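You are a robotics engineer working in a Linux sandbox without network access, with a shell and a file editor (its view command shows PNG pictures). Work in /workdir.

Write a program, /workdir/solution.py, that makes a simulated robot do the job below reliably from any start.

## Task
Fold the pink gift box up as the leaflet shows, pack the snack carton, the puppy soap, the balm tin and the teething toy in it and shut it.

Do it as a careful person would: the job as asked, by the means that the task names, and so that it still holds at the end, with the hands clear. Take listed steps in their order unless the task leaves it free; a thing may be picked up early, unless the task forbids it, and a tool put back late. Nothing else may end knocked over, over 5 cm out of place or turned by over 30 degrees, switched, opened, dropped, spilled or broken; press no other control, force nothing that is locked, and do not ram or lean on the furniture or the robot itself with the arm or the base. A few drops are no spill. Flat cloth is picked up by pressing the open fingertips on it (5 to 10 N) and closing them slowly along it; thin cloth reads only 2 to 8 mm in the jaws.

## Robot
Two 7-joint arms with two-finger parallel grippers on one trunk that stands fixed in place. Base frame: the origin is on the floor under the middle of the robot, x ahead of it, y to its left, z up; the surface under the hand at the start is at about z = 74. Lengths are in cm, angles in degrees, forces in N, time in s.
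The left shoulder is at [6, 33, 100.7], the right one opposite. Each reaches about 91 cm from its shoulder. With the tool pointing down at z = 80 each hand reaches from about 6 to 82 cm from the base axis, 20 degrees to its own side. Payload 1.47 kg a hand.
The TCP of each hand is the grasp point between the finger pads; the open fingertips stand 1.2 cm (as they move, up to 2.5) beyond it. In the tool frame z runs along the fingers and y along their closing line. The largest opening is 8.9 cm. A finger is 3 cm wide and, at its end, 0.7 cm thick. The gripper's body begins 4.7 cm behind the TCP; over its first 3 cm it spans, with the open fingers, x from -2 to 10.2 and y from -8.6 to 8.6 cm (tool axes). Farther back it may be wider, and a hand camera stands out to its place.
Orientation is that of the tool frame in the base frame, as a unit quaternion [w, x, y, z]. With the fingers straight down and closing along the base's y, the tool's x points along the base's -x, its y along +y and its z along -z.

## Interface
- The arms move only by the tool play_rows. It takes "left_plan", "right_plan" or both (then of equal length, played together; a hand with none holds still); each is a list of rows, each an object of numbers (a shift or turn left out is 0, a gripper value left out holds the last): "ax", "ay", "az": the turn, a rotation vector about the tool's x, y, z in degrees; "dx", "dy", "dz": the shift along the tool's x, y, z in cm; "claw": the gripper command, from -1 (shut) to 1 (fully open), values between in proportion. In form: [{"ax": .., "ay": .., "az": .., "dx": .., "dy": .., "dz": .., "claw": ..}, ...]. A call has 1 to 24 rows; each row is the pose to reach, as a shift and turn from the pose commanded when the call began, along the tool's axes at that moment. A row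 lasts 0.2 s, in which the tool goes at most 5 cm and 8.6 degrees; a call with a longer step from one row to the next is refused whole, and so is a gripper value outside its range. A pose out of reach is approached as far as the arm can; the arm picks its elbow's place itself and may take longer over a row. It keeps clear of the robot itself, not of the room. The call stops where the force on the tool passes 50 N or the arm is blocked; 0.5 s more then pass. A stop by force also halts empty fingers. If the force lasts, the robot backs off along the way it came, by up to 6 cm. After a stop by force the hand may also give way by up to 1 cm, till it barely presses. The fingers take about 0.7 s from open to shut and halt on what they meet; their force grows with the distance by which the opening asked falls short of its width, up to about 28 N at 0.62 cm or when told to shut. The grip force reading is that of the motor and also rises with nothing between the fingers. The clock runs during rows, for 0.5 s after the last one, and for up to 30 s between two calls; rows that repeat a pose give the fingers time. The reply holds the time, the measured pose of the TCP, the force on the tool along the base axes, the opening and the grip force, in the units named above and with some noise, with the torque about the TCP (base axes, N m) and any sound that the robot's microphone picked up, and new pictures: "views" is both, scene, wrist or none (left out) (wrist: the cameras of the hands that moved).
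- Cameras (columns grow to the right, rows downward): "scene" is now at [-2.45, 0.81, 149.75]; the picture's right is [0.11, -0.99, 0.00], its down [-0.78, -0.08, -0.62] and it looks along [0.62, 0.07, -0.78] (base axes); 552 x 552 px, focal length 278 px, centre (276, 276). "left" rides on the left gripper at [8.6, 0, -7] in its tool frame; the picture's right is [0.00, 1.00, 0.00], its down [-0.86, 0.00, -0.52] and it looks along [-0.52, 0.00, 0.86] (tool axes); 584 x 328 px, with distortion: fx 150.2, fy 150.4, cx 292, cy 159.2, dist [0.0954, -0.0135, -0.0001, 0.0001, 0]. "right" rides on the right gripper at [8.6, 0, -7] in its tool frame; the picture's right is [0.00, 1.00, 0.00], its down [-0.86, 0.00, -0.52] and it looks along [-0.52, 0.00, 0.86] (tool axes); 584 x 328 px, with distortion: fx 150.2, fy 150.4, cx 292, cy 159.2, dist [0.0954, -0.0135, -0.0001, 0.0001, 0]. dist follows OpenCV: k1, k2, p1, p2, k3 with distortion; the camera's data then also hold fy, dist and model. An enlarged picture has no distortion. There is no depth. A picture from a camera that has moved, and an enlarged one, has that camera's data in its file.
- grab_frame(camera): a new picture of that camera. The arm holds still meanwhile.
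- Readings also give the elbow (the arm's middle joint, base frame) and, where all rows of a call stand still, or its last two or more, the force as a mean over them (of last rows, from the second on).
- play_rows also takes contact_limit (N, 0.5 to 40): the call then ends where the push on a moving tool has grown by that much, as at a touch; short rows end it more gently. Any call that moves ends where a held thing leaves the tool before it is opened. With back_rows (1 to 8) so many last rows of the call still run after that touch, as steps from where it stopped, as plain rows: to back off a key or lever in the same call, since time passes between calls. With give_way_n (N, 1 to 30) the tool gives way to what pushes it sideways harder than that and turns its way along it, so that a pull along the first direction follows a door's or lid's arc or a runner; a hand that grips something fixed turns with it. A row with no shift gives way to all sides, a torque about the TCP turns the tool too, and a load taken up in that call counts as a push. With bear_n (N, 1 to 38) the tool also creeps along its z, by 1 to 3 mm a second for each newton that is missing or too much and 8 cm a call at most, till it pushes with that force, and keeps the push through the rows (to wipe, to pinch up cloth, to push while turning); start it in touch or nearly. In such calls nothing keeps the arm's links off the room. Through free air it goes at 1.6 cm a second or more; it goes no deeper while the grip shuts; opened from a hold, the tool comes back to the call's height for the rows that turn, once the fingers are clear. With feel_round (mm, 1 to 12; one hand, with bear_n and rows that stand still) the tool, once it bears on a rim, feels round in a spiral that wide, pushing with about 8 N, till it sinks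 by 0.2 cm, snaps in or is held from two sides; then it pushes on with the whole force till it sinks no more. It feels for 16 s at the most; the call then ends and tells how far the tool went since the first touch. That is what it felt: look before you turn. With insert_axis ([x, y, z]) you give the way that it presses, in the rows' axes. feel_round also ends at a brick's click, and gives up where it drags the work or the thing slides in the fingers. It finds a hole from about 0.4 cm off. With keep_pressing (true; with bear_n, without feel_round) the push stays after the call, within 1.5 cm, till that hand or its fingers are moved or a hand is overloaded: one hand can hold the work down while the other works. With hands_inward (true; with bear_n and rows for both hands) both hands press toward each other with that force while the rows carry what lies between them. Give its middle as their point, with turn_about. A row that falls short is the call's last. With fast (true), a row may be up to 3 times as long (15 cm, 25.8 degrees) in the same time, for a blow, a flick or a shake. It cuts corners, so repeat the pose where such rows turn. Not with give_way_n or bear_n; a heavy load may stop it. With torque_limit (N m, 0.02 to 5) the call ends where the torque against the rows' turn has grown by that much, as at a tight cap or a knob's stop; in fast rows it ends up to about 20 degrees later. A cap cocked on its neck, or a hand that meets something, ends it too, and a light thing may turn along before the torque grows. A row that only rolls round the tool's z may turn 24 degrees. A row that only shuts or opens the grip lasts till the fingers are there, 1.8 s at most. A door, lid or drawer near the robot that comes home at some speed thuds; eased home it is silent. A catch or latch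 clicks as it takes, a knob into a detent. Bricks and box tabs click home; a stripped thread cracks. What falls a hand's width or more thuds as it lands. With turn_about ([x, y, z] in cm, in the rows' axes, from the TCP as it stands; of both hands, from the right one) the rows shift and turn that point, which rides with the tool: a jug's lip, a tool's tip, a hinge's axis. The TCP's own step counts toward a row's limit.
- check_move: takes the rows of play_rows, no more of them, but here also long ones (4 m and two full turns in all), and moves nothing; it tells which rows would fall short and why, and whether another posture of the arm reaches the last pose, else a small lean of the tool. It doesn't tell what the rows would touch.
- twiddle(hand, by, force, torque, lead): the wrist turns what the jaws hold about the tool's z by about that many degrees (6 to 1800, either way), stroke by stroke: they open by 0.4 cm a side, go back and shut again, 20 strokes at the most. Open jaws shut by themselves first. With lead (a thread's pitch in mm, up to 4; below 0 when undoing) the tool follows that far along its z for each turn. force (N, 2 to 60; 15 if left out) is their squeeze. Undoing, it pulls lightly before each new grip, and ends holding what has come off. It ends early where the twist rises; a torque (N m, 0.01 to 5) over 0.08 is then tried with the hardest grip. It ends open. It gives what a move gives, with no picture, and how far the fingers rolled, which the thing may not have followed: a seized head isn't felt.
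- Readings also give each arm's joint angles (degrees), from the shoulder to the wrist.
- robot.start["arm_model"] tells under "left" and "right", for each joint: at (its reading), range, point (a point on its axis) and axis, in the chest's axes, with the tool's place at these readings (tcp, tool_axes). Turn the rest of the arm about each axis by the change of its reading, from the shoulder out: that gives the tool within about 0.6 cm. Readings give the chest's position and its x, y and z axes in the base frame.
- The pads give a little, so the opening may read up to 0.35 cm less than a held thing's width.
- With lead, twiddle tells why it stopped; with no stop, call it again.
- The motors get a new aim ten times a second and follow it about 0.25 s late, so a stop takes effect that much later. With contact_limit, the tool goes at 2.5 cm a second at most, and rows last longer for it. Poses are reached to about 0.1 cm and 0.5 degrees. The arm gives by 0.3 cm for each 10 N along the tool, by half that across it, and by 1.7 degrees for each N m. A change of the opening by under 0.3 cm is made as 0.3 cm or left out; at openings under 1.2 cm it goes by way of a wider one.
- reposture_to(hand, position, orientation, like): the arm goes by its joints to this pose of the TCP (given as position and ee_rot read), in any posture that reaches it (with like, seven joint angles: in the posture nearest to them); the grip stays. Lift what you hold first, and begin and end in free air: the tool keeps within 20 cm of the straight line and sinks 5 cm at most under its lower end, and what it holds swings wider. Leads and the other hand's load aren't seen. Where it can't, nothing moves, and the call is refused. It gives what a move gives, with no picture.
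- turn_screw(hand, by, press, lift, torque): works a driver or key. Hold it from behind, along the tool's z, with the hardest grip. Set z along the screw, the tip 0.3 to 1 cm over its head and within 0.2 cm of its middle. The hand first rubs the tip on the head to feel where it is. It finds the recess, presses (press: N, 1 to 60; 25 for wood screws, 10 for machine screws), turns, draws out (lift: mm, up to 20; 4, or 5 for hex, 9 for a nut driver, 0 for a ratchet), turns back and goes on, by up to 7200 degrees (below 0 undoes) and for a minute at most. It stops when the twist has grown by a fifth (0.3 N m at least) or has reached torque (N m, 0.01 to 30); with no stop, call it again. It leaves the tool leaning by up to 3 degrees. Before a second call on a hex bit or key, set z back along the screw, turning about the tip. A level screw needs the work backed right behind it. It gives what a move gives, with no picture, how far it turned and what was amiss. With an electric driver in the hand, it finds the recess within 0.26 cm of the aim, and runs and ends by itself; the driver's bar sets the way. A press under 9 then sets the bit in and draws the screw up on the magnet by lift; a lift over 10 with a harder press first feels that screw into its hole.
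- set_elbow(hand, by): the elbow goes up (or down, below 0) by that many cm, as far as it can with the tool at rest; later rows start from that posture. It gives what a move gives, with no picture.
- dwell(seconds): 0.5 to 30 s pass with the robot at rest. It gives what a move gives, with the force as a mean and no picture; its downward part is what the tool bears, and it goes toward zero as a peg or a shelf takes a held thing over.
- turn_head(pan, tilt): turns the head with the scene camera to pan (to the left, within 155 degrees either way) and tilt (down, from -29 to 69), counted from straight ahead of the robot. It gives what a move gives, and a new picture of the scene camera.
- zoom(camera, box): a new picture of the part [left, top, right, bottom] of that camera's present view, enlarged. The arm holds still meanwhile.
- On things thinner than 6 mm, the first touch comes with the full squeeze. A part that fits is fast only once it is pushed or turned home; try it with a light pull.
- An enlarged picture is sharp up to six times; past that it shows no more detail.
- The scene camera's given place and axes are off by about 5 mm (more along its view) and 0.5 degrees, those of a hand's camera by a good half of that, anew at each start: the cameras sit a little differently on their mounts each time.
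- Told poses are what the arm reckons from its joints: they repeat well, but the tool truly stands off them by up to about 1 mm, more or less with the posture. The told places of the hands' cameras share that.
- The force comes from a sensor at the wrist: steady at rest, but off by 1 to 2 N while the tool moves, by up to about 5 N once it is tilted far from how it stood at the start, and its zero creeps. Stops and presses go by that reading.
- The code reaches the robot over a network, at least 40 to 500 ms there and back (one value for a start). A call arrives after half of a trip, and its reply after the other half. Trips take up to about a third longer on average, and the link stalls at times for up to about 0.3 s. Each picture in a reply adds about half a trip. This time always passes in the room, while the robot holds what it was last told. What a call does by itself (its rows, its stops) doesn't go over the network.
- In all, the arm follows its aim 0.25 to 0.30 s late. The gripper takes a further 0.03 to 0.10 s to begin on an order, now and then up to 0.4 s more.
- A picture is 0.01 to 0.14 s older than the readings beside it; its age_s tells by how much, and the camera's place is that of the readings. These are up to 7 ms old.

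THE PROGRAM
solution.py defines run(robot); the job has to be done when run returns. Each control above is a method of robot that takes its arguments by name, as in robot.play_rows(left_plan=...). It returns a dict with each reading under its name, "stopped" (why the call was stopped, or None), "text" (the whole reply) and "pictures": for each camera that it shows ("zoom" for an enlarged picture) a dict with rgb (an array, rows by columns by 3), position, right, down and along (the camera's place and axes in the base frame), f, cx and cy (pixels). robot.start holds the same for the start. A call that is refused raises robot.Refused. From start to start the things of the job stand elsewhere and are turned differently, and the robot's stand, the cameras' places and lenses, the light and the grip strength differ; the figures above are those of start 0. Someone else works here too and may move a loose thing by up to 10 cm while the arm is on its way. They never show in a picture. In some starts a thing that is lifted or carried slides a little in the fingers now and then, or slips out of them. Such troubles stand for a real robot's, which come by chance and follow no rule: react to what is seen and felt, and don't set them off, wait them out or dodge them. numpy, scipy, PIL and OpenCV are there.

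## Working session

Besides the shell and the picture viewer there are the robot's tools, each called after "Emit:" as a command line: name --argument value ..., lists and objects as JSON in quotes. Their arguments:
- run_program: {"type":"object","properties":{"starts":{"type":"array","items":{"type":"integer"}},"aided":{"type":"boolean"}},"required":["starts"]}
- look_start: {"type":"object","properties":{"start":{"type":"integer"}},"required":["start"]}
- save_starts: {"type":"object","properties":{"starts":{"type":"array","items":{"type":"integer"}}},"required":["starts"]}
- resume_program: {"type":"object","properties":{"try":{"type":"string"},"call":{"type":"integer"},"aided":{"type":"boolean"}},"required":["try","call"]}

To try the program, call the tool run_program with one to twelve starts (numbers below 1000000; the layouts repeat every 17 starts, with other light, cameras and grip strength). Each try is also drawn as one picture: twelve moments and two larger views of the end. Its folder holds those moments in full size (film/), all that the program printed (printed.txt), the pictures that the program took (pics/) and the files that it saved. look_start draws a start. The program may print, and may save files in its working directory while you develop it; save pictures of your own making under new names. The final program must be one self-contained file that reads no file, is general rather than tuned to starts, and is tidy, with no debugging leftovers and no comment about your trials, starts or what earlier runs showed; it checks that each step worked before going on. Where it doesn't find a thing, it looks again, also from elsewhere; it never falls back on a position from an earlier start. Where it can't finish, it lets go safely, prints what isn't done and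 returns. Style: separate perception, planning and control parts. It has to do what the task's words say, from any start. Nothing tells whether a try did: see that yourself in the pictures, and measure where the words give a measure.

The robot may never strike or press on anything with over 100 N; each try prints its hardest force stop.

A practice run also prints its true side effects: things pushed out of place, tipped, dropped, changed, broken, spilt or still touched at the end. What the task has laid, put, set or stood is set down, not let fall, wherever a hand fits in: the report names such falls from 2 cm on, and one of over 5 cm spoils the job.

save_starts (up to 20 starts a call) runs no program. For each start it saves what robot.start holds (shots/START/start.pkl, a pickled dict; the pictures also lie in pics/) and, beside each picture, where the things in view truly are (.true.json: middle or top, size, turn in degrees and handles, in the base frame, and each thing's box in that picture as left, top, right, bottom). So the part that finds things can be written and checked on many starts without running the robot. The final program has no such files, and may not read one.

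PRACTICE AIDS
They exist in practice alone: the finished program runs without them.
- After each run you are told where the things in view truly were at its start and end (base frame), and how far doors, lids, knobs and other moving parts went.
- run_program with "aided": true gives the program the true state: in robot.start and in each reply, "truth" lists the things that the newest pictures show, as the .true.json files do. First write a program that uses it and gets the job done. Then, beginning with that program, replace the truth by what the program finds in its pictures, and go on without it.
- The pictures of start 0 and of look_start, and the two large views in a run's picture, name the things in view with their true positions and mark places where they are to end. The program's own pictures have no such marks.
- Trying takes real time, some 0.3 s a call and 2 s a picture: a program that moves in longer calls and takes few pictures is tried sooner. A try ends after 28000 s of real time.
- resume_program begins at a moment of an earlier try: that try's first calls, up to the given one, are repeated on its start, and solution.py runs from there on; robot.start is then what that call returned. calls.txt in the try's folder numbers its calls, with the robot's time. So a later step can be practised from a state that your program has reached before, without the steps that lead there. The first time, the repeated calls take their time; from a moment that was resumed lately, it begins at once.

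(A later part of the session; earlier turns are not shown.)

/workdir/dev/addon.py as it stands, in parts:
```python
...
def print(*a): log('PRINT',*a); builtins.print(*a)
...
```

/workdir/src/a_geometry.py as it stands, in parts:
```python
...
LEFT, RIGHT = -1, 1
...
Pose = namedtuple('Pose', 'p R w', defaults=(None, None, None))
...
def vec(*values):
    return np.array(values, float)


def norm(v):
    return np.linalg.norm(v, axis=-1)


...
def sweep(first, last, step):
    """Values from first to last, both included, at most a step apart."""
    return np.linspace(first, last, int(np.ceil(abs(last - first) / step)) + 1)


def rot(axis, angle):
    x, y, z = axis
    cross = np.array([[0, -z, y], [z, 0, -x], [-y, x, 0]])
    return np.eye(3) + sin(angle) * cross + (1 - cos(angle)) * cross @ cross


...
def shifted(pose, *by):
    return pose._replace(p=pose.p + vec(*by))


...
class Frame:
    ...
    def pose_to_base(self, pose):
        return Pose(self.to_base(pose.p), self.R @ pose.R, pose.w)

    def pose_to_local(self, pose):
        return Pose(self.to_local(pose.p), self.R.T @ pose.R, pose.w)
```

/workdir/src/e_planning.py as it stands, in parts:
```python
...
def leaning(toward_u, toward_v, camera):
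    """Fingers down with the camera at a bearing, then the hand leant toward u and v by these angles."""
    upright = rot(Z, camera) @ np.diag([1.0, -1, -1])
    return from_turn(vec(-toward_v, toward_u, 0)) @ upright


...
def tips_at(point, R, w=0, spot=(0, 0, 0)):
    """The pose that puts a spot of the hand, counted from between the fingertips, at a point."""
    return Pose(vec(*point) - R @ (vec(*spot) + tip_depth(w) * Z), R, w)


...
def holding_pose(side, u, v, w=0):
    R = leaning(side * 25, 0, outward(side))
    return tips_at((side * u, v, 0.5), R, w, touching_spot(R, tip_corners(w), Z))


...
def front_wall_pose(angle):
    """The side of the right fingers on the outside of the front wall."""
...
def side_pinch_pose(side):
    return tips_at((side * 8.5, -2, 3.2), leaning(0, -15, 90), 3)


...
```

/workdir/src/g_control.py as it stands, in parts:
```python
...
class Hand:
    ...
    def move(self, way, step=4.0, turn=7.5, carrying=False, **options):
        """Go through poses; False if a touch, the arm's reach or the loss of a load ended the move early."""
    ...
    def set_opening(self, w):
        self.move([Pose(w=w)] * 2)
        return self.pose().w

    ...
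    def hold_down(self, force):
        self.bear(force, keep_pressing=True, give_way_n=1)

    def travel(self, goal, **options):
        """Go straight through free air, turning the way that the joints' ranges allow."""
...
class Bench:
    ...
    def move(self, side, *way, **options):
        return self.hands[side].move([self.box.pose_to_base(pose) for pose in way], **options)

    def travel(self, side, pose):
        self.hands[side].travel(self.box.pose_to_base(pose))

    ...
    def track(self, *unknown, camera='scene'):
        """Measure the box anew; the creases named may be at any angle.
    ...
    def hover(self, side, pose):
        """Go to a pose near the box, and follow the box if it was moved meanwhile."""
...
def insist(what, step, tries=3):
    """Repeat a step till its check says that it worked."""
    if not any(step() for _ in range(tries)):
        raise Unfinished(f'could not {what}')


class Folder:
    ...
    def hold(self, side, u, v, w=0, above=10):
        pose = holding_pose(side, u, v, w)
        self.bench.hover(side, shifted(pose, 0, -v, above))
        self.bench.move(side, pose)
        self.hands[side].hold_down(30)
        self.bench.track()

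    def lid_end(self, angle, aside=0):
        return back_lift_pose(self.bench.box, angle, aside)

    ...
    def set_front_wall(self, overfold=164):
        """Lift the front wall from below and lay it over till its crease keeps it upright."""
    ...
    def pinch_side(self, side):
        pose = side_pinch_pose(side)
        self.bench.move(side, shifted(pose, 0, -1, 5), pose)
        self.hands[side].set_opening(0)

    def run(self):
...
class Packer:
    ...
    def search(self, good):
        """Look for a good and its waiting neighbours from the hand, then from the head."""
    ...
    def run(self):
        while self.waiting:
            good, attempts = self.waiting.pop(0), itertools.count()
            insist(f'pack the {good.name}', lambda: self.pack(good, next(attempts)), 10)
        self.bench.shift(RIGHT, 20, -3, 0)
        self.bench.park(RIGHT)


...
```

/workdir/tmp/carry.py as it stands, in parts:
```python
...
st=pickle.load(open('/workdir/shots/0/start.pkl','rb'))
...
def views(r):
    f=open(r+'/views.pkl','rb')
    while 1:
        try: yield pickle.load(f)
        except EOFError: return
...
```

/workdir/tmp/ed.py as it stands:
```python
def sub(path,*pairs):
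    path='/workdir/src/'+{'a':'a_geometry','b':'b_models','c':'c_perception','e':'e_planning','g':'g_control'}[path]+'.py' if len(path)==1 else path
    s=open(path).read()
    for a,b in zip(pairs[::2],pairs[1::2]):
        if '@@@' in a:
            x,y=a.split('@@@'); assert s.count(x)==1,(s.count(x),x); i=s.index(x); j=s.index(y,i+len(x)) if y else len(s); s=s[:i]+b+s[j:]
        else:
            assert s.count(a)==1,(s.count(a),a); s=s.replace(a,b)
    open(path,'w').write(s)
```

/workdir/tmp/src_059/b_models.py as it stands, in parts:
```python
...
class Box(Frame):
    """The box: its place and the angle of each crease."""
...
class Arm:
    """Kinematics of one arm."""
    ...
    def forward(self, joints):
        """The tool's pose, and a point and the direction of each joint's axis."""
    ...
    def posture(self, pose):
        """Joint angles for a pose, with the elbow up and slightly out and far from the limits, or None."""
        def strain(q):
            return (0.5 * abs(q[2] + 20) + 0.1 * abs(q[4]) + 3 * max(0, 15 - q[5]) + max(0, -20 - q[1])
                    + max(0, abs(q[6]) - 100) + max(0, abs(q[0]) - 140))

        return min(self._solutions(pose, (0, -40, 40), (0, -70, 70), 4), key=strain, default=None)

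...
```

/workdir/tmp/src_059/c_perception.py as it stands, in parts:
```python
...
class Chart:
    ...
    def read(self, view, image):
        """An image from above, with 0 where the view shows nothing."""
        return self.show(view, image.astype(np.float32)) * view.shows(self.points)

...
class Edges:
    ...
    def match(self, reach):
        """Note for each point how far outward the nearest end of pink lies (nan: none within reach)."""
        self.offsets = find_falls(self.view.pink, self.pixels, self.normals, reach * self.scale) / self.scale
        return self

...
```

View /workdir/runs/061_start74/film.png

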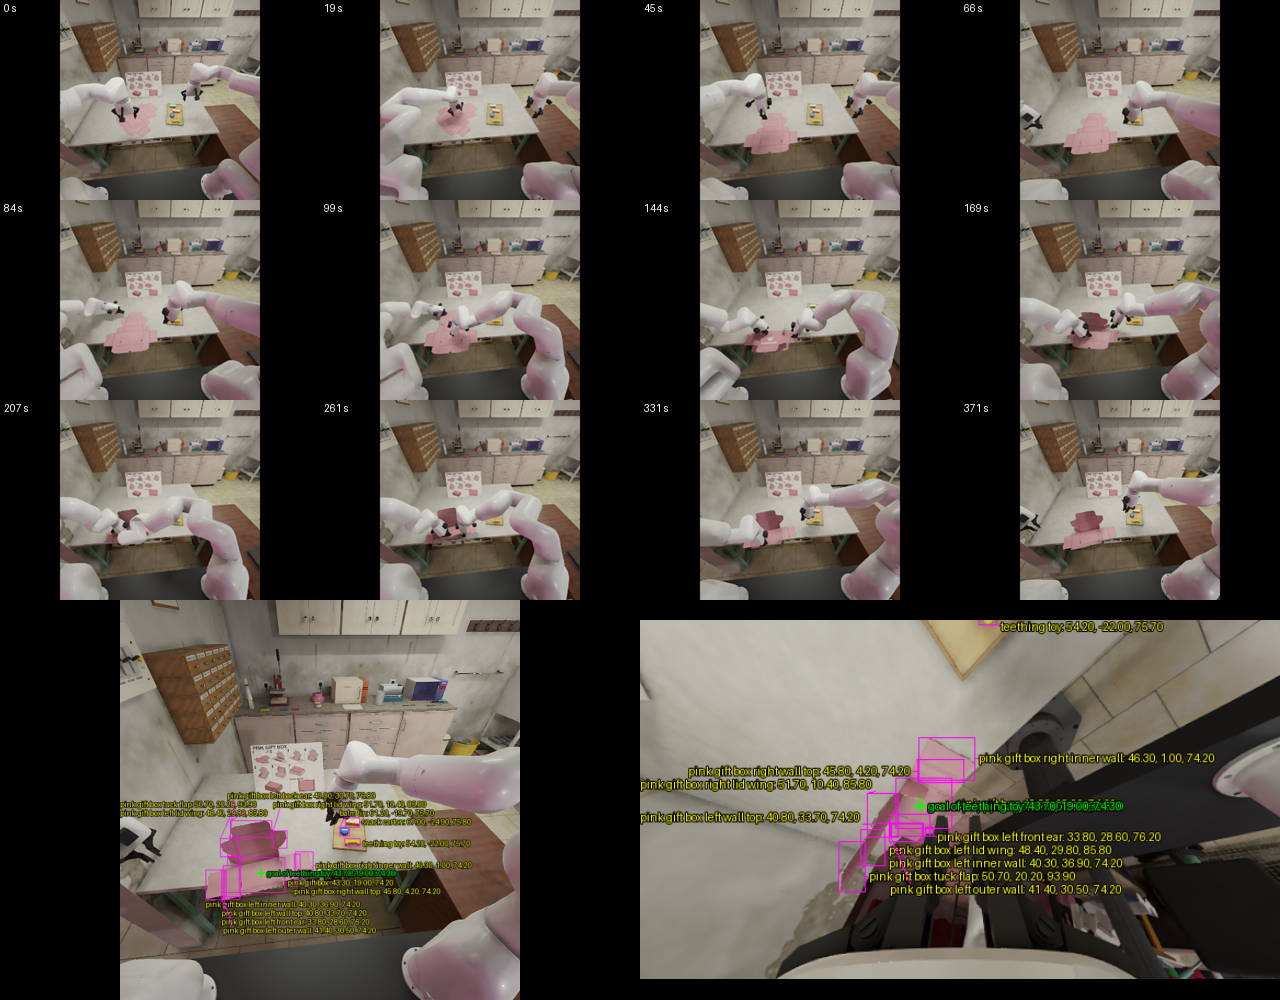

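```bash
cd /workdir && awk '{n=($1=="#")?$2:$1} n+0>=68 && n+0<=99' runs/061_start74/detail.txt | cut -c1-170; echo; grep -h -E "^[0-9]+ hold(\.hover\.travel)? L" runs/059_start{37,45,47}/detail.txt | cut -c1-120; echo;  grep -hE "set_back_wall dwell" runs/05[69]*/detail.txt runs/061*/detail.txt | grep -oE "back=[0-9]+" | tr '\n' ' '; grep -hE "^[0-9]+ set_back_wall .*back=" runs/05[69]*/log.txt runs/061*/log.txt | grep -oE "back=[0-9]+" | tr '\n' ' '
```

```text
68 set_back_wall L F5,-1,25 w0.00 box(42.3,17.8,74.1 y-92 t0) back=145 Lbe=-15 Rbe=-15 |-53,15,60,143,15,27,-9
# 68 set_back_wall left SHORT 1.3 cm 1 deg [-54.  15.  61. 143.  15.  28.  -9.]
69 set_back_wall dwell Lbe=-61 back=157 Rbe=-61
70 set_back_wall L F0,-0,0 w0.00 Rbe=-33 back=128 |-51,-25,53,143,44,68,-26
71 set_back_wall L F0,0,-1 w0.00 Lbe=-33 |-50,20,43,114,41,66,-31
# 72 set_back_wall 0.1 0.3 -2.0 e(-0.04 0.06 0.2) 0.99 back=96/128
73  L F1,-0,-0 w0.00 back=95 |-54,28,36,101,32,78,-34
74 park.travel L F1,-0,-0 w0.00 |-54,-13,25,140,21,61,16
75 park L F0,-0,-0 w0.00 |-13,-12,-13,141,12,58,24
76 park L F0,-0,-0 w0.00 |-13,-12,-13,141,12,58,24
77 hold.hover.travel L F0,21,21 w0.00 box(42.6,17.7,74.9 y-93 t5) Lw=7 Ro=5 lid=2 |0,-11,4,146,36,46,68
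# 77 hold.hover.travel left SHORT 2.0 cm 4 deg [  0. -11.   4. 146.  36.  46.  68.]
# 78 hold.hover.track.measure NOFIT scene 0.68 e(0.26 -0.09 -1.1)
# 80 hold.hover.track.measure NOFIT scene 0.69 e(0.26 -0.08 -1.0)
# 80 hold.hover 0.4 0.8 -4.2 e(0.26 -0.08 -1.0) 0.69 lid=-6/4 Lw=0/7
81 hold L F-1,1,3 w0.00 box(44.8,17.1,74.1 y-100 t0) Ro=0 lid=-0 |2,11,7,141,42,36,57
# 81 hold stopped in row 3 (left hand): the force on the tool passed its limit at 118 N (the readings are from after the stop)
82 hold L F-2,-3,27 w0.00 box(44.9,17.0,74.1 y-100 t0) |2,11,7,141,43,36,57
# 83 hold 0.9 2.8 -9.5 e(-0.05 0.12 0.7) 1.00 Lw=1/7
84 park R F2,0,-0 w4.96 Lw=-0 |19,2,16,131,33,36,101
85 park.travel R F1,0,-0 w0.00 |18,-17,15,148,24,40,85
86 set_front_wall.travel R F-1,-2,-0 w0.00 |55,25,22,115,-61,57,128
87 set_front_wall R F-1,-2,0 w0.00 |58,34,19,113,-67,54,135
88 set_front_wall R F-1,-2,-0 w0.00 |58,39,16,111,-71,51,137
89 set_front_wall R F-4,-1,-1 w0.00 front=96 |47,28,20,113,-57,47,117
90 set_front_wall R F-13,-2,10 w0.00 box(47.0,18.3,74.1 y-83 t0) front=102 |44,32,18,110,-58,43,113
# 90 set_front_wall right SHORT 1.2 cm 0 deg [ 44.  33.  18. 110. -58.  43. 114.]
91 set_front_wall dwell
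92 set_front_wall R F-1,-2,-0 w0.00 front=100 |53,29,18,114,-62,50,126
93 set_front_wall R F-1,-2,-0 w0.00 |53,21,22,115,-55,55,120
94 set_front_wall.park R F-1,-2,-0 w0.00 |53,20,22,114,-54,56,119
95 set_front_wall.park.travel R F1,-0,-0 w0.00 |27,-11,7,151,23,31,85
# 96 set_front_wall.track.measure NOFIT scene 0.30 e(-1.49 0.35 -12.6)
# 98 set_front_wall -0.4 5.0 7.6 e(-0.00 0.12 -0.2) 0.83 front=99/99 Lfe=-27/1 Rfe=-28/0
99 fold_ear.travel R F2,1,-1 w0.00 |18,48,2,67,31,75,91

65 hold.hover.travel L F0,-0,-0 w0.00 |8,-10,-1,147,35,46,70
67 hold L F0,0,-0 w0.00 back=77 lid=1 |9,9,0,144,50,33,54
68 hold L F-5,-1,28 w0.00 |9,9,0,144,50,32,53
67 hold.hover.travel L F-0,1,-0 w0.00 |4,-10,1,147,35,47,69
69 hold L F-0,1,-0 w0.00 back=78 lid=1 |6,9,3,144,49,32,53
70 hold L F-7,0,30 w0.00 |6,9,3,144,50,32,53
64 hold.hover.travel L F0,0,0 w0.00 |1,0,3,136,34,48,69
66 hold L F-0,0,0 w0.00 back=77 lid=1 |1,16,5,133,43,35,58
67 hold L F-8,-0,29 w0.00 |1,17,5,133,44,34,57

back=150 back=153 back=152 back=151 back=152 back=151 back=150 back=150 back=150 back=149 back=150 back=152 back=152 back=150 back=151 back=148 back=148 back=151 back=152 back=150 back=152 back=153 back=148 back=152 back=151 back=157 back=153 back=152 back=89 back=91 back=91 back=90 back=91 back=90 back=89 back=89 back=89 back=88 back=89 back=91 back=91 back=89 back=90 back=88 back=87 back=90 back=91 back=88 back=90 back=92 back=88 back=90 back=90 back=96 back=91 back=91 
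```

```bash
cd /workdir && cat > tmp/arms.py <<'E'
import sys; sys.path.insert(0,'/workdir/tmp')
from carry import *
armL=Arm(LEFT,st['arm_model']['left'],vec(*st['chest position']))
def parts(a,q):
    t,p,_=a.forward(q)
    return dict(up=np.linspace(p[0],p[3],12),fore=np.linspace(p[3],p[5],12),wr=np.linspace(p[5],p[6],6),hand=np.linspace(p[6],t.p-6*t.R[:,2],6),cam=(t.p+t.R@vec(9,0,-8.3))[None])
def dist(qL,qR):
    A,B=parts(armL,qL),parts(arm,qR)
    d={(a,b):norm(A[a][:,None]-B[b]).min() for a in A for b in B}
    return ' '.join('%s-%s %.1f'%(*k,v) for k,v in sorted(d.items(),key=lambda x:x[1])[:4])
if __name__=='__main__':
  for pat in sys.argv[1:]:
    for r in sorted(glob.glob('/workdir/runs/%s'%pat)):
        qL=None
        txt=open(r+'/detail.txt').read()
        for l in txt.split('\n'):
            if re.match(r'\d+ hold L',l): qL=np.array(l.split('|')[1].split(','),float)
            if re.match(r'\d+ set_front_wall.travel R',l):
                qR=np.array(l.split('|')[1].split(','),float); print(r[-11:],'MEET' if re.search('set_front.*other arm',txt) else '    ',qL[[0,2,4]],qR[[0,2,4]],dist(qL,qR)); break
        off=[]
        for v in views(r):
            if v['who'].endswith('hold'):
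                b=Box(v['state']); off.append(min((b.pose_to_local(Pose(*v['hands'][s])).p-holding_pose(s,*a).p for s,a in (((RIGHT,(18.5,1.3,5)),) if 'back' in v['who'] else ((LEFT,(4,2)),(RIGHT,(4,0))))),key=norm).round(1))
        if len(sys.argv)>6: print('      ',*off)
E
python3 tmp/arms.py 061_start67 059_start50 '05*_start33' 061_start58 061_start69 061_start76 061_start77 059_start47; grep -l "other arm" runs/05*/log.txt runs/06*/log.txt | tr '\n' ' '
```

```text
061_start67 MEET [-35.  32.  35.] [ 79.  -5. -38.] wr-cam 20.7 fore-cam 20.7 up-wr 21.6 up-hand 21.6
      
059_start50 MEET [  6. -10.  47.] [ 84.  -8. -43.] wr-cam 19.8 fore-cam 19.8 up-wr 19.9 up-hand 19.9
      
053_start33 MEET [  7. -10.  46.] [ 83.  -7. -43.] fore-cam 19.3 wr-cam 19.3 up-wr 19.9 up-hand 19.9
      
061_start58      [-9. 18. 46.] [ 53.  26. -64.] wr-cam 18.1 fore-cam 18.2 hand-cam 21.0 hand-hand 23.4
      
061_start69      [-7. 13. 34.] [ 50.  17. -66.] wr-cam 18.5 fore-cam 18.6 hand-cam 21.3 hand-hand 23.8
      
061_start76      [ 7.  0. 50.] [ 82.  -5. -56.] fore-cam 19.0 wr-cam 19.0 hand-cam 22.0 up-wr 23.1
      
061_start77      [ 9.  0. 50.] [ 53.  25. -64.] wr-cam 18.7 fore-cam 18.7 hand-cam 21.6 hand-hand 24.1
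      
059_start47      [ 1.  5. 44.] [ 51.  21. -67.] wr-cam 19.7 fore-cam 19.8 hand-cam 22.0 hand-hand 24.7
      
runs/053_start33/log.txt runs/059_start50/log.txt runs/059_start58/log.txt runs/061_start67/log.txt 
```

```bash
cd /workdir && sed -i "s/if v\['who'\].endswith('hold'):/if v['who'].endswith('hold.track.measure'):/" tmp/arms.py && python3 tmp/arms.py 061_start67 059_start50 061_start74 061_start58 061_start69 061_start76 061_start77 059_start47 | grep "^   "; grep -hE "^[0-9]+ (fold_wing|fold_flap|pinch_side|lock_side|shut_lid.back_up) [LR]" runs/061_start58/detail.txt | sed -E 's/(carton|soap|tin|toy|box)\([^)]*\) ?//g; s/\|.*//' | awk '{printf "%s; ", $0}' | cut -c1-2300; echo; grep -hE "^[0-9]+ fold_ear" runs/061_start58/detail.txt | sed -E 's/(box)\([^)]*\) ?//g; s/\|.*//' | awk '{printf "%s; ", $0}' | cut -c1-900
```

```text
       [-0.1  0.2 -0.3] [-0.   0.1 -0.2]
       [-0.1  0.3 -0.2] [-0.1  0.  -0.2] [-0.2  0.2 -0.2]
       [-0.1  0.2 -0.3] [ 1.3 -1.6 -0.2]
       [ 0.  -0.  -0.3] [-0.   0.1 -0.2] [-0.3  0.1 -0.2]
       [-0.1  0.2 -0.3] [ 0.   0.1 -0.2] [-0.3  0.1 -0.2]
       [ 0.   0.2 -0.3] [ 0.1 -0.1 -0.2] [-0.2  0.1 -0.2]
       [-0.   0.2 -0.2] [-0.  -0.  -0.2] [-0.1  0.1 -0.2]
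       [-0.1  0.2 -0.2] [ 0.1 -0.  -0.2] [-0.1  0.2 -0.2]
156 lock_side L F-6,6,20 w2.44 Lfe=93 Li=74 Lt=88 Lbe=93 ; 157 lock_side L F-6,-1,15 w1.88 Lfe=91 Li=92 Lt=76 Lbe=90 back=91 ; 158 lock_side L F3,-4,-0 w1.00 Lfe=90 Li=109 Lt=71 ; 159 lock_side L F-1,-4,3 w0.92 Li=108 Lt=73 ; 160 lock_side L F-0,-4,3 w0.92 ; 161 lock_side L F0,-4,2 w0.96 ; 162 lock_side L F0,0,-0 w3.04 Li=98 Lt=81 ; 163 lock_side L F0,-0,-0 w3.04 ; 165 lock_side L F-0,-0,-0 w0.00 ; 166 lock_side L F-10,1,26 w0.00 Lt=94 Li=86 ; 167 lock_side L F0,-0,-0 w0.00 ; 172 pinch_side L F0,-0,-0 w3.00 ; 173 pinch_side L F-0,0,0 w0.96 ; 187 lock_side R F-0,-3,4 w2.24 Ri=77 Rt=86 ; 188 lock_side R F1,3,2 w1.72 Rfe=90 Ri=92 Rt=78 ; 189 lock_side R F1,3,0 w1.04 Ri=109 Rt=70 ; 190 lock_side R F0,4,-0 w0.92 ; 191 lock_side R F0,5,-0 w0.92 ; 192 lock_side R F0,4,-0 w0.92 ; 193 lock_side R F-0,0,0 w3.04 Ri=98 Rt=82 ; 194 lock_side R F0,0,1 w3.04 ; 196 lock_side R F-0,0,0 w0.00 ; 197 lock_side R F-6,-7,26 w0.00 Rt=94 Ri=86 ; 198 lock_side R F-0,0,0 w0.00 ; 310 fold_wing L F1,-0,0 w1.28 ; 311 fold_wing L F0,2,-0 w4.04 Lw=123 ; 312 fold_wing L F1,3,-1 w1.56 Lw=155 ; 313 fold_wing L F-0,4,1 w0.68 Lw=172 ; 314 fold_wing L F-1,-1,-2 w1.36 Lw=160 ; 316 fold_wing L F0,0,-1 w5.84 ; 332 fold_flap R F-1,-0,0 w3.00 ; 333 fold_flap R F-2,0,0 w0.28 flap=4 ; 334 fold_flap R F-2,-2,2 w0.32 flap=95 ; 335 fold_flap R F-2,-1,2 w0.28 flap=55 ; 336 fold_flap R F-1,-0,0 w3.00 flap=47 ; 337 fold_flap R F-1,-0,0 w3.00 ; 341 fold_wing R F-1,0,-0 w1.28 ; 342 fold_wing R F-1,-2,0 w4.04 Rw=127 lid=2 ; 343 fold_wing R F-1,-2,-0 w1.60 Rw=157 lid=-1 ; 344 fold_wing R F-2,-3,1 w0.72 Rw=172 ; 345 fold_wing R F-2,1,0 w1.32 Rw=161 ; 347 fold_wing R F-1,0,0 w5.80 ; 355 shut_lid.back_up R F-1,0,-0 w0.00 ; 356 shut_lid.back_up R F-0,-0,0 w0.00 ; 

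91 fold_ear.travel R F-0,-0,-1 w0.00 ; 92 fold_ear R F-0,-0,-0 w0.00 ; 93 fold_ear R F-1,-1,-0 w0.00 Rbe=113 ; 94 fold_ear R F-1,-0,-0 w0.00 Rbe=147 ; 95 fold_ear dwell; 96 fold_ear R F-1,0,-0 w0.00 Rbe=88 ; 97 fold_ear R F-1,0,-0 w0.00 ; 98 fold_ear R F-1,0,0 w0.00 ; 100 fold_ear.travel R F-0,-0,-0 w1.28 ; 101 fold_ear R F-0,0,0 w1.28 ; 102 fold_ear R F0,-1,-0 w4.00 Rfe=115 front=83 ; 103 fold_ear R F0,-0,-0 w2.08 Rfe=152 front=88 ; 104 fold_ear dwell; 105 fold_ear R F0,-0,0 w5.16 Rfe=91 ; 106 fold_ear R F-0,0,0 w5.16 ; 107 fold_ear R F-0,0,-0 w5.16 ; 120 fold_ear.travel L F0,0,-0 w0.00 ; 121 fold_ear L F0,0,-0 w0.00 ; 122 fold_ear L F0,1,-1 w0.00 Lbe=112 back=90 ; 123 fold_ear L F-1,0,0 w0.00 Lbe=148 back=88 ; 124 fold_ear dwell; 125 fold_ear L F0,0,-0 w0.00 Lbe=88 back=84 ; 126 fold_ear L F0,0,-1 w0.00 ; 127 fold_ear L F-0,0,-0 w0.00 ; 129 fold_ear.travel L F-0,0,0 w1.28 ; 130 fold_ea
```

```bash
cd /workdir && cat > tmp/e1.py <<'E'
import sys; sys.path.insert(0,'/workdir/tmp')
from ed import sub
sub('g','''    def in_place(self, slack=1):''','''    def ease(self, side, *way):
        """Go gently to where a step begins; False, and back again, if something is in the way."""
        start = self.pose(side)._replace(w=None)
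        if self.move(side, *way, step=0.5, contact_limit=10):
            return True
        self.move(side, start, step=1)
        self.track()
        return False

    def in_place(self, slack=1):''',
'''    def hold(self, side, u, v, w=0, above=10):@@@    def lid_end(''','''    def hold(self, side, u, v, w=0, above=10):
        """Hold the blank down at a spot, coming from before the lid."""
        def press():
            bench.hover(side, shifted(pose, 0, -v - above / 4, above))
            if bench.ease(side, pose):
                self.hands[side].hold_down(30)
                bench.track()
            return norm(bench.pose(side).p - pose.p) < 1

        bench, pose = self.bench, holding_pose(side, u, v, w)
        insist('hold the blank down', press)

''',
'''        under = front_wall_pose(first)
''','''
        def pose(angle):
            return front_wall_pose(bench.box, angle)

        under = pose(first)
''',
'map(front_wall_pose, [','map(pose, [','map(front_wall_pose, sweep','map(pose, sweep',
'''        if end == 'back':@@@        bench.move(side, *map(pose, [*sweep(first, 90, 7)''','''        offsets = (((8, 1, 8), (5, 1.5, 0.3), (0, 1.5, 0.1)) if end == 'back'
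                   else ((0, -1.5, 7), (0, -1.5, 0)))
        above, *way = (shifted(pose(first), side * u, v, z) for u, v, z in offsets)
        bench.travel(side, above)
        if not bench.ease(side, *way):
            return False
''',
'''    def pinch_side(self, side):@@@    def run(self):''','''    def pinch_side(self, side):
        pose = side_pinch_pose(side)
        self.bench.move(side, shifted(pose, 0, -1, 5))
        return self.bench.ease(side, pose) and self.hands[side].set_opening(0) > 0.5

''',
'        self.pinch_side(LEFT)\n',"        insist('take hold of the left side', lambda: self.pinch_side(LEFT))\n",
'''        bench.move(side, astride)
''','''        if not bench.ease(side, astride):
            return False
''',
'''        bench.move(RIGHT, pose(first, 3), step=2)
''','''        if not bench.ease(RIGHT, pose(first, 3)):
            return False
''')
sub('e','''def front_wall_pose(angle):
    """The side of the right fingers on the outside of the front wall."""
''','''def front_wall_pose(box, angle):
    """The side of the right fingers on the outside of the front wall.

    For a box far to the left the hand also leans aside, to keep its wrist away from the left shoulder.
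    """
''','''    return tips_at(point, leaning(0, -lean, 90), 0, (1.5, 0, 0))
''','''    aside = np.interp(box.origin[1], [19, 26], [0, 16])
    return tips_at(point, rot(X, lean) @ leaning(aside, 0, 90), 0, (1.5, 0, 0))
''')
E
python3 tmp/e1.py && cat > tmp/q.py <<'E'
import sys; sys.path.insert(0,'/workdir/tmp')
from arms import *
print(armL.limits.T); print(np.abs(rot(X,30)@leaning(0,0,90)-leaning(0,-30,90)).max())
for x,y in((40.9,18),(41.2,26),(41.2,23)):
    b=Box(dict(x=x,y=y,yaw=-91))
    qL=armL.posture(b.pose_to_base(holding_pose(LEFT,4,2)))
    print(x,y,armL.posture(b.pose_to_base(shifted(holding_pose(LEFT,4,2),0,-4.5,10))),arm.posture(b.pose_to_base(shifted(holding_pose(RIGHT,4,0),0,-2.5,10))).round())
    for bb in (Box(dict(x=x,y=0,yaw=-91)),b):
      for p in (shifted(front_wall_pose(bb,-12),0,-2,10),front_wall_pose(bb,164)):
        q=arm.posture(b.pose_to_base(p)); print('  ',q.round(),dist(qL,q))
E
python3 tmp/q.py; ./mk x1 && python3 tmp/dry.py 1 5 | tail -6
```

```text
[[-175. -116. -175.   -3. -175.  -95. -175.]
 [ 175.  118.  175.  181.  175.  178.  175.]]
1.6653345369377348e-14
40.9 18 [ 17.82033919 -17.49067738 -11.10833949 153.97985872  31.33652601
  44.88669869  73.3310353 ] [ 78.  18. -26. 119.  45.  31. 109.]
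   [141.  38. -65. 129.  -8.  28.  91.] wr-cam 18.8 fore-cam 18.9 hand-cam 21.3 up-wr 23.3
   [ 80.  30. -20. 119. -38.  25.  99.] hand-cam 12.8 hand-hand 14.3 wr-cam 15.4 hand-wr 18.6
   [141.  38. -65. 129.  -8.  28.  91.] wr-cam 18.8 fore-cam 18.9 hand-cam 21.3 up-wr 23.3
   [ 80.  30. -20. 119. -38.  25.  99.] hand-cam 12.8 hand-hand 14.3 wr-cam 15.4 hand-wr 18.6
41.2 26 [  3.13904356 -16.13975994 -11.33808874 151.66352882  27.94633508
  51.64882819  62.36462768] [ 77.  29. -23. 103.  43.  35. 117.]
   [113.  36. -37. 109. -27.  40. 104.] up-wr 17.2 up-hand 17.3 wr-cam 18.8 fore-cam 18.8
   [ 83.  41. -20. 101. -25.  32.  90.] hand-cam 12.8 hand-hand 14.3 wr-cam 15.4 hand-wr 18.6
   [144.  59. -66. 123.  50.  16.  48.] wr-cam 21.1 up-wr 21.2 up-hand 21.2 fore-cam 21.2
   [115.  56. -51. 110.  67.  15.  21.] hand-cam 15.3 hand-hand 16.1 wr-cam 18.3 wr-hand 21.3
41.2 23 [  8.40302759 -16.90615131 -11.10502023 152.74627497  29.28666991
  49.23752805  66.40958291] [ 75.  24. -21. 110.  42.  33. 115.]
   [126.  37. -51. 117. -18.  34.  98.] wr-cam 18.8 fore-cam 18.9 up-wr 19.4 up-hand 19.4
   [ 82.  37. -20. 108. -29.  29.  93.] hand-cam 12.8 hand-hand 14.3 wr-cam 15.4 hand-wr 18.6
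   [138.  43. -63. 127.   0.  17.  85.] wr-cam 20.1 fore-cam 20.2 up-wr 21.7 up-hand 21.7
   [ 79.  34. -20. 115. -41.  15. 101.] hand-cam 14.3 hand-hand 15.3 wr-cam 17.1 hand-wr 20.4
1997 solution.py
start 1
The gift box is folded, packed and shut.
  calls 396 t 911
start 5
The gift box is folded, packed and shut.
  calls 373 t 853
```

Emit:
run_program --starts '[67,74,84,50]' --aided true

```text
start 67: the program ran to its end; ended at 896 s after 369 calls; force stops 0; side effects: none; picture: runs/062_start67/film.png
truly, at the start (base frame, cm): pink gift box middle [58.9, 27.9, 74.1], turned -104.0 degrees; snack carton middle [58.5, -15.0, 75.8], turned -108.0 degrees; pink gift box inside top [59.2, 27.8, 74.3], turned -104.0 degrees; puppy soap middle [66.1, -13.4, 75.7], turned -101.0 degrees; balm tin middle [52.9, -9.3, 75.7], turned -105.0 degrees; teething toy middle [45.8, -11.3, 75.7], turned -100.0 degrees; pink gift box front wall middle [50.3, 30.0, 74.1], turned to 0.0 degrees (shut 90.0, open 0.0); gift goods board middle [56.0, -12.7, 74.6], turned -105.0 degrees; pink gift box left front ear middle [53.0, 40.8, 74.1], turned to -0.0 degrees (shut 90.0, open 0.0); pink gift box right front ear middle [47.8, 19.2, 74.1], turned to -0.0 degrees (shut 90.0, open 0.0); pink gift box left outer wall middle [61.6, 39.4, 74.1], turned to -0.0 degrees (shut 90.0, open 0.0); pink gift box right outer wall middle [56.1, 16.5, 74.1], turned to -0.0 degrees (shut 90.0, open 0.0); pink gift box left wall top middle [62.4, 42.5, 74.1], turned to 0.0 degrees (shut 90.0, open 0.0); pink gift box right wall top middle [55.3, 13.4, 74.1], turned to 0.0 degrees (shut 90.0, open 0.0); pink gift box back wall middle [67.4, 25.9, 74.1], turned to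 -0.0 degrees (shut 90.0, open 0.0); pink gift box left inner wall middle [63.1, 45.6, 74.1], turned to 0.0 degrees (shut 90.0, open 0.0)
truly, at the end (base frame, cm): pink gift box middle [48.0, 21.2, 74.1], turned -92.0 degrees; snack carton middle [49.8, 17.1, 75.3], turned -2.0 degrees; pink gift box inside top [48.4, 21.2, 74.3], turned -92.0 degrees; puppy soap middle [51.6, 24.3, 75.2], turned -93.0 degrees; balm tin middle [47.0, 25.5, 75.2], turned -96.0 degrees; teething toy middle [44.7, 18.5, 75.2], turned -91.0 degrees; pink gift box left wall top middle [48.3, 29.7, 79.9], turned to 94.3 degrees (shut 90.0, open 0.0); pink gift box left front ear middle [44.9, 29.8, 77.0], turned to 89.5 degrees (shut 90.0, open 0.0); pink gift box left outer wall middle [48.3, 30.0, 77.1], turned to 89.6 degrees (shut 90.0, open 0.0); pink gift box left lid wing middle [48.2, 28.8, 77.7], turned to 92.1 degrees (shut 90.0, open 0.0); pink gift box left inner wall middle [48.3, 29.3, 77.0], turned to 85.9 degrees (shut 90.0, open 0.0); gift goods board middle [56.0, -12.7, 74.6], turned -105.0 degrees; pink gift box right wall top middle [47.8, 12.6, 79.9], turned to 93.8 degrees (shut 90.0, open 0.0); pink gift box left back ear middle [51.5, 29.6, 76.9], turned to 89.5 degrees (shut 90.0, open 0.0); pink gift box right outer wall middle [47.7, 12.3, 77.1], turned to 89.6 degrees (shut 90.0, open 0.0); pink gift box right front ear middle [44.4, 12.8, 77.0], turned to 89.5 degrees (shut 90.0, open 0.0)
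truly, parts that move: pink gift box front wall turns from 90 (shut) to 0 (open) degrees: 0 at the start, -0.3 to 152.1 on the way, 89.3 at the end; pink gift box left front ear turns from 90 (shut) to 0 (open) degrees: -0 at the start, -49.5 to 154.3 on the way, 89.5 at the end; pink gift box right front ear turns from 90 (shut) to 0 (open) degrees: -0 at the start, -49.5 to 151.7 on the way, 89.5 at the end; pink gift box left outer wall turns from 90 (shut) to 0 (open) degrees: -0 at the start, -0 to 90.5 on the way, 89.6 at the end; pink gift box right outer wall turns from 90 (shut) to 0 (open) degrees: -0 at the start, -0 to 90.5 on the way, 89.6 at the end; pink gift box left wall top turns from 90 (shut) to 0 (open) degrees: 0 at the start, 0 to 128.4 on the way, 94.3 at the end; pink gift box right wall top turns from 90 (shut) to 0 (open) degrees: 0 at the start, -0.4 to 127.2 on the way, 93.8 at the end; pink gift box back wall turns from 90 (shut) to 0 (open) degrees: -0 at the start, -0.9 to 151.6 on the way, 91 at the end
The gift box is folded, packed and shut.

start 74: the program ran to its end; ended at 877 s after 376 calls; force stops 0; side effects: none; picture: runs/062_start74/film.png
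truly, at the start (base frame, cm): pink gift box middle [61.0, 19.5, 74.1], turned -139.0 degrees; snack carton middle [67.0, -24.9, 75.8], turned -105.0 degrees; pink gift box inside top [61.2, 19.2, 74.3], turned -139.0 degrees; puppy soap middle [74.6, -22.9, 75.7], turned -98.0 degrees; balm tin middle [61.2, -19.7, 75.7], turned -102.0 degrees; teething toy middle [54.2, -22.0, 75.7], turned -97.0 degrees; pink gift box right front ear middle [46.9, 18.8, 74.1], turned to -0.0 degrees (shut 90.0, open 0.0); pink gift box right wall top middle [49.6, 9.7, 74.1], turned to 0.0 degrees (shut 90.0, open 0.0); pink gift box right inner wall middle [47.2, 7.6, 74.1], turned to 0.0 degrees (shut 90.0, open 0.0); pink gift box right outer wall middle [52.1, 11.8, 74.1], turned to -0.0 degrees (shut 90.0, open 0.0); gift goods board middle [64.4, -22.9, 74.6], turned -102.0 degrees; pink gift box front wall middle [55.2, 26.1, 74.1], turned to 0.0 degrees (shut 90.0, open 0.0); pink gift box right back ear middle [58.2, 5.7, 74.1], turned to 0.0 degrees (shut 90.0, open 0.0); pink gift box back wall middle [66.7, 12.8, 74.1], turned to -0.0 degrees (shut 90.0, open 0.0); pink gift box left front ear middle [63.7, 33.3, 74.1], turned to -0.0 degrees (shut 90.0, open 0.0); pink gift box right lid wing middle [65.0, -0.3, 74.1], turned to 0.0 degrees (shut 90.0, open 0.0)
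truly, at the end (base frame, cm): pink gift box middle [47.8, 14.0, 74.1], turned -92.0 degrees; snack carton middle [49.6, 10.3, 75.3], turned -3.0 degrees; pink gift box inside top [48.2, 13.9, 74.3], turned -92.0 degrees; puppy soap middle [51.5, 17.4, 75.2], turned -94.0 degrees; balm tin middle [47.0, 18.3, 75.2], turned -80.0 degrees; teething toy middle [44.4, 11.5, 75.2], turned -92.0 degrees; pink gift box left wall top middle [48.2, 22.5, 79.9], turned to 93.9 degrees (shut 90.0, open 0.0); pink gift box left front ear middle [44.9, 22.6, 76.9], turned to 89.5 degrees (shut 90.0, open 0.0); pink gift box left lid wing middle [48.1, 21.6, 77.8], turned to 91.8 degrees (shut 90.0, open 0.0); pink gift box left outer wall middle [48.2, 22.8, 77.1], turned to 89.6 degrees (shut 90.0, open 0.0); pink gift box left inner wall middle [48.1, 22.1, 77.1], turned to 86.2 degrees (shut 90.0, open 0.0); pink gift box right wall top middle [47.5, 5.4, 79.9], turned to 93.8 degrees (shut 90.0, open 0.0); pink gift box left back ear middle [51.4, 22.3, 76.9], turned to 89.5 degrees (shut 90.0, open 0.0); pink gift box right outer wall middle [47.5, 5.1, 77.1], turned to 89.6 degrees (shut 90.0, open 0.0); pink gift box right front ear middle [44.2, 5.6, 76.9], turned to 89.5 degrees (shut 90.0, open 0.0); pink gift box right inner wall middle [47.5, 5.8, 77.1], turned to 86.3 degrees (shut 90.0, open 0.0)
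truly, parts that move: pink gift box right front ear turns from 90 (shut) to 0 (open) degrees: -0 at the start, -49.3 to 154.3 on the way, 89.5 at the end; pink gift box right wall top turns from 90 (shut) to 0 (open) degrees: 0 at the start, -0.4 to 126.5 on the way, 93.8 at the end; pink gift box right inner wall turns from 90 (shut) to 0 (open) degrees: 0 at the start, 0 to 110 on the way, 86.3 at the end; pink gift box right outer wall turns from 90 (shut) to 0 (open) degrees: -0 at the start, -0 to 90.5 on the way, 89.6 at the end; pink gift box front wall turns from 90 (shut) to 0 (open) degrees: 0 at the start, 0 to 152.1 on the way, 89.9 at the end; pink gift box right back ear turns from 90 (shut) to 0 (open) degrees: 0 at the start, -41.2 to 147.5 on the way, 89.5 at the end; pink gift box back wall turns from 90 (shut) to 0 (open) degrees: -0 at the start, -0.6 to 151.4 on the way, 90.3 at the end; pink gift box left front ear turns from 90 (shut) to 0 (open) degrees: -0 at the start, -49.3 to 155 on the way, 89.5 at the end
The gift box is folded, packed and shut.

start 84: the program ran to its end; ended at 901 s after 372 calls; force stops 0; side effects: none; picture: runs/062_start84/film.png
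truly, at the start (base frame, cm): pink gift box middle [58.9, 27.9, 74.1], turned -104.0 degrees; snack carton middle [58.5, -15.0, 75.8], turned -108.0 degrees; pink gift box inside top [59.2, 27.8, 74.3], turned -104.0 degrees; puppy soap middle [66.1, -13.4, 75.7], turned -101.0 degrees; balm tin middle [52.9, -9.3, 75.7], turned -105.0 degrees; teething toy middle [45.8, -11.3, 75.7], turned -100.0 degrees; pink gift box front wall middle [50.3, 30.0, 74.1], turned to 0.0 degrees (shut 90.0, open 0.0); pink gift box right front ear middle [47.8, 19.2, 74.1], turned to -0.0 degrees (shut 90.0, open 0.0); pink gift box left front ear middle [53.0, 40.8, 74.1], turned to -0.0 degrees (shut 90.0, open 0.0); pink gift box right outer wall middle [56.1, 16.5, 74.1], turned to -0.0 degrees (shut 90.0, open 0.0); gift goods board middle [56.0, -12.7, 74.6], turned -105.0 degrees; pink gift box right wall top middle [55.3, 13.4, 74.1], turned to 0.0 degrees (shut 90.0, open 0.0); pink gift box right inner wall middle [54.6, 10.3, 74.1], turned to 0.0 degrees (shut 90.0, open 0.0); pink gift box left outer wall middle [61.6, 39.4, 74.1], turned to -0.0 degrees (shut 90.0, open 0.0); pink gift box left wall top middle [62.4, 42.5, 74.1], turned to 0.0 degrees (shut 90.0, open 0.0); pink gift box back wall middle [67.4, 25.9, 74.1], turned to -0.0 degrees (shut 90.0, open 0.0)
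truly, at the end (base frame, cm): pink gift box middle [47.7, 21.1, 74.1], turned -91.0 degrees; snack carton middle [49.7, 17.4, 75.3], turned -2.0 degrees; pink gift box inside top [48.1, 21.1, 74.3], turned -91.0 degrees; puppy soap middle [51.4, 24.5, 75.2], turned -92.0 degrees; balm tin middle [47.0, 25.5, 75.2], turned -97.0 degrees; teething toy middle [44.4, 18.6, 75.2], turned -91.0 degrees; pink gift box left wall top middle [47.8, 29.7, 79.9], turned to 94.3 degrees (shut 90.0, open 0.0); pink gift box left front ear middle [44.5, 29.7, 76.9], turned to 89.5 degrees (shut 90.0, open 0.0); pink gift box left lid wing middle [47.8, 28.8, 77.8], turned to 92.1 degrees (shut 90.0, open 0.0); pink gift box left outer wall middle [47.9, 30.0, 77.1], turned to 89.6 degrees (shut 90.0, open 0.0); pink gift box left inner wall middle [47.8, 29.3, 77.0], turned to 85.9 degrees (shut 90.0, open 0.0); gift goods board middle [56.0, -12.7, 74.6], turned -105.0 degrees; pink gift box right wall top middle [47.5, 12.6, 79.9], turned to 93.8 degrees (shut 90.0, open 0.0); pink gift box left back ear middle [51.1, 29.6, 76.9], turned to 89.5 degrees (shut 90.0, open 0.0); pink gift box right outer wall middle [47.5, 12.3, 77.1], turned to 89.6 degrees (shut 90.0, open 0.0); pink gift box right front ear middle [44.2, 12.7, 76.9], turned to 89.5 degrees (shut 90.0, open 0.0)
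truly, parts that move: pink gift box front wall turns from 90 (shut) to 0 (open) degrees: 0 at the start, -0.1 to 151.5 on the way, 89.4 at the end; pink gift box right front ear turns from 90 (shut) to 0 (open) degrees: -0 at the start, -47.4 to 152.5 on the way, 89.5 at the end; pink gift box left front ear turns from 90 (shut) to 0 (open) degrees: -0 at the start, -47.4 to 152.1 on the way, 89.5 at the end; pink gift box right outer wall turns from 90 (shut) to 0 (open) degrees: -0 at the start, -0 to 90.5 on the way, 89.6 at the end; pink gift box right wall top turns from 90 (shut) to 0 (open) degrees: 0 at the start, -0.4 to 126.3 on the way, 93.8 at the end; pink gift box right inner wall turns from 90 (shut) to 0 (open) degrees: 0 at the start, 0 to 108.2 on the way, 86.3 at the end; pink gift box left outer wall turns from 90 (shut) to 0 (open) degrees: -0 at the start, -0 to 90.4 on the way, 89.6 at the end; pink gift box left wall top turns from 90 (shut) to 0 (open) degrees: 0 at the start, 0 to 129.4 on the way, 94.3 at the end
The gift box is folded, packed and shut.

start 50: the program ran to its end; ended at 871 s after 381 calls; force stops 0; side effects: none; picture: runs/062_start50/film.png
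truly, at the start (base frame, cm): pink gift box middle [58.9, 27.9, 74.1], turned -104.0 degrees; snack carton middle [58.5, -15.0, 75.8], turned -108.0 degrees; pink gift box inside top [59.3, 27.8, 74.3], turned -104.0 degrees; puppy soap middle [66.1, -13.4, 75.7], turned -101.0 degrees; balm tin middle [52.9, -9.4, 75.7], turned -105.0 degrees; teething toy middle [45.8, -11.3, 75.7], turned -100.0 degrees; pink gift box right front ear middle [47.8, 19.2, 74.1], turned to -0.0 degrees (shut 90.0, open 0.0); pink gift box front wall middle [50.3, 30.0, 74.1], turned to 0.0 degrees (shut 90.0, open 0.0); pink gift box right outer wall middle [56.1, 16.5, 74.1], turned to -0.0 degrees (shut 90.0, open 0.0); pink gift box right wall top middle [55.3, 13.3, 74.1], turned to 0.0 degrees (shut 90.0, open 0.0); gift goods board middle [55.9, -12.8, 74.6], turned -105.0 degrees; pink gift box right inner wall middle [54.6, 10.3, 74.1], turned to 0.0 degrees (shut 90.0, open 0.0); pink gift box left front ear middle [53.1, 40.7, 74.1], turned to -0.0 degrees (shut 90.0, open 0.0); pink gift box right back ear middle [64.7, 15.1, 74.1], turned to 0.0 degrees (shut 90.0, open 0.0); pink gift box back wall middle [67.4, 25.8, 74.1], turned to -0.0 degrees (shut 90.0, open 0.0); pink gift box left outer wall middle [61.6, 39.3, 74.1], turned to -0.0 degrees (shut 90.0, open 0.0)
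truly, at the end (base frame, cm): pink gift box middle [47.8, 22.1, 74.1], turned -93.0 degrees; snack carton middle [49.8, 18.6, 75.3], turned -3.0 degrees; pink gift box inside top [48.2, 22.1, 74.3], turned -93.0 degrees; puppy soap middle [51.6, 25.4, 75.2], turned -94.0 degrees; balm tin middle [47.1, 26.2, 75.2], turned -96.0 degrees; teething toy middle [44.5, 19.6, 75.2], turned -93.0 degrees; pink gift box left wall top middle [48.2, 30.6, 79.9], turned to 94.2 degrees (shut 90.0, open 0.0); pink gift box left front ear middle [44.8, 30.8, 77.0], turned to 89.5 degrees (shut 90.0, open 0.0); pink gift box left lid wing middle [48.1, 29.8, 77.8], turned to 91.7 degrees (shut 90.0, open 0.0); pink gift box left outer wall middle [48.2, 31.0, 77.1], turned to 89.6 degrees (shut 90.0, open 0.0); pink gift box left inner wall middle [48.1, 30.3, 77.0], turned to 86.0 degrees (shut 90.0, open 0.0); pink gift box right wall top middle [47.4, 13.6, 79.9], turned to 93.8 degrees (shut 90.0, open 0.0); gift goods board middle [55.9, -12.8, 74.6], turned -105.0 degrees; pink gift box left back ear middle [51.4, 30.5, 76.9], turned to 89.5 degrees (shut 90.0, open 0.0); pink gift box right outer wall middle [47.4, 13.3, 77.1], turned to 89.6 degrees (shut 90.0, open 0.0); pink gift box right front ear middle [44.1, 13.8, 77.0], turned to 89.5 degrees (shut 90.0, open 0.0)
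truly, parts that move: pink gift box right front ear turns from 90 (shut) to 0 (open) degrees: -0 at the start, -48.2 to 154.8 on the way, 89.5 at the end; pink gift box front wall turns from 90 (shut) to 0 (open) degrees: 0 at the start, -0.2 to 151.8 on the way, 89.3 at the end; pink gift box right outer wall turns from 90 (shut) to 0 (open) degrees: -0 at the start, -0 to 90.5 on the way, 89.6 at the end; pink gift box right wall top turns from 90 (shut) to 0 (open) degrees: 0 at the start, -0.4 to 126.5 on the way, 93.8 at the end; pink gift box right inner wall turns from 90 (shut) to 0 (open) degrees: 0 at the start, 0 to 109.2 on the way, 86.3 at the end; pink gift box left front ear turns from 90 (shut) to 0 (open) degrees: -0 at the start, -48.2 to 154.5 on the way, 89.5 at the end; pink gift box right back ear turns from 90 (shut) to 0 (open) degrees: 0 at the start, -31.1 to 147.1 on the way, 89.5 at the end; pink gift box back wall turns from 90 (shut) to 0 (open) degrees: -0 at the start, -0.7 to 148.9 on the way, 91.1 at the end
The gift box is folded, packed and shut.
```

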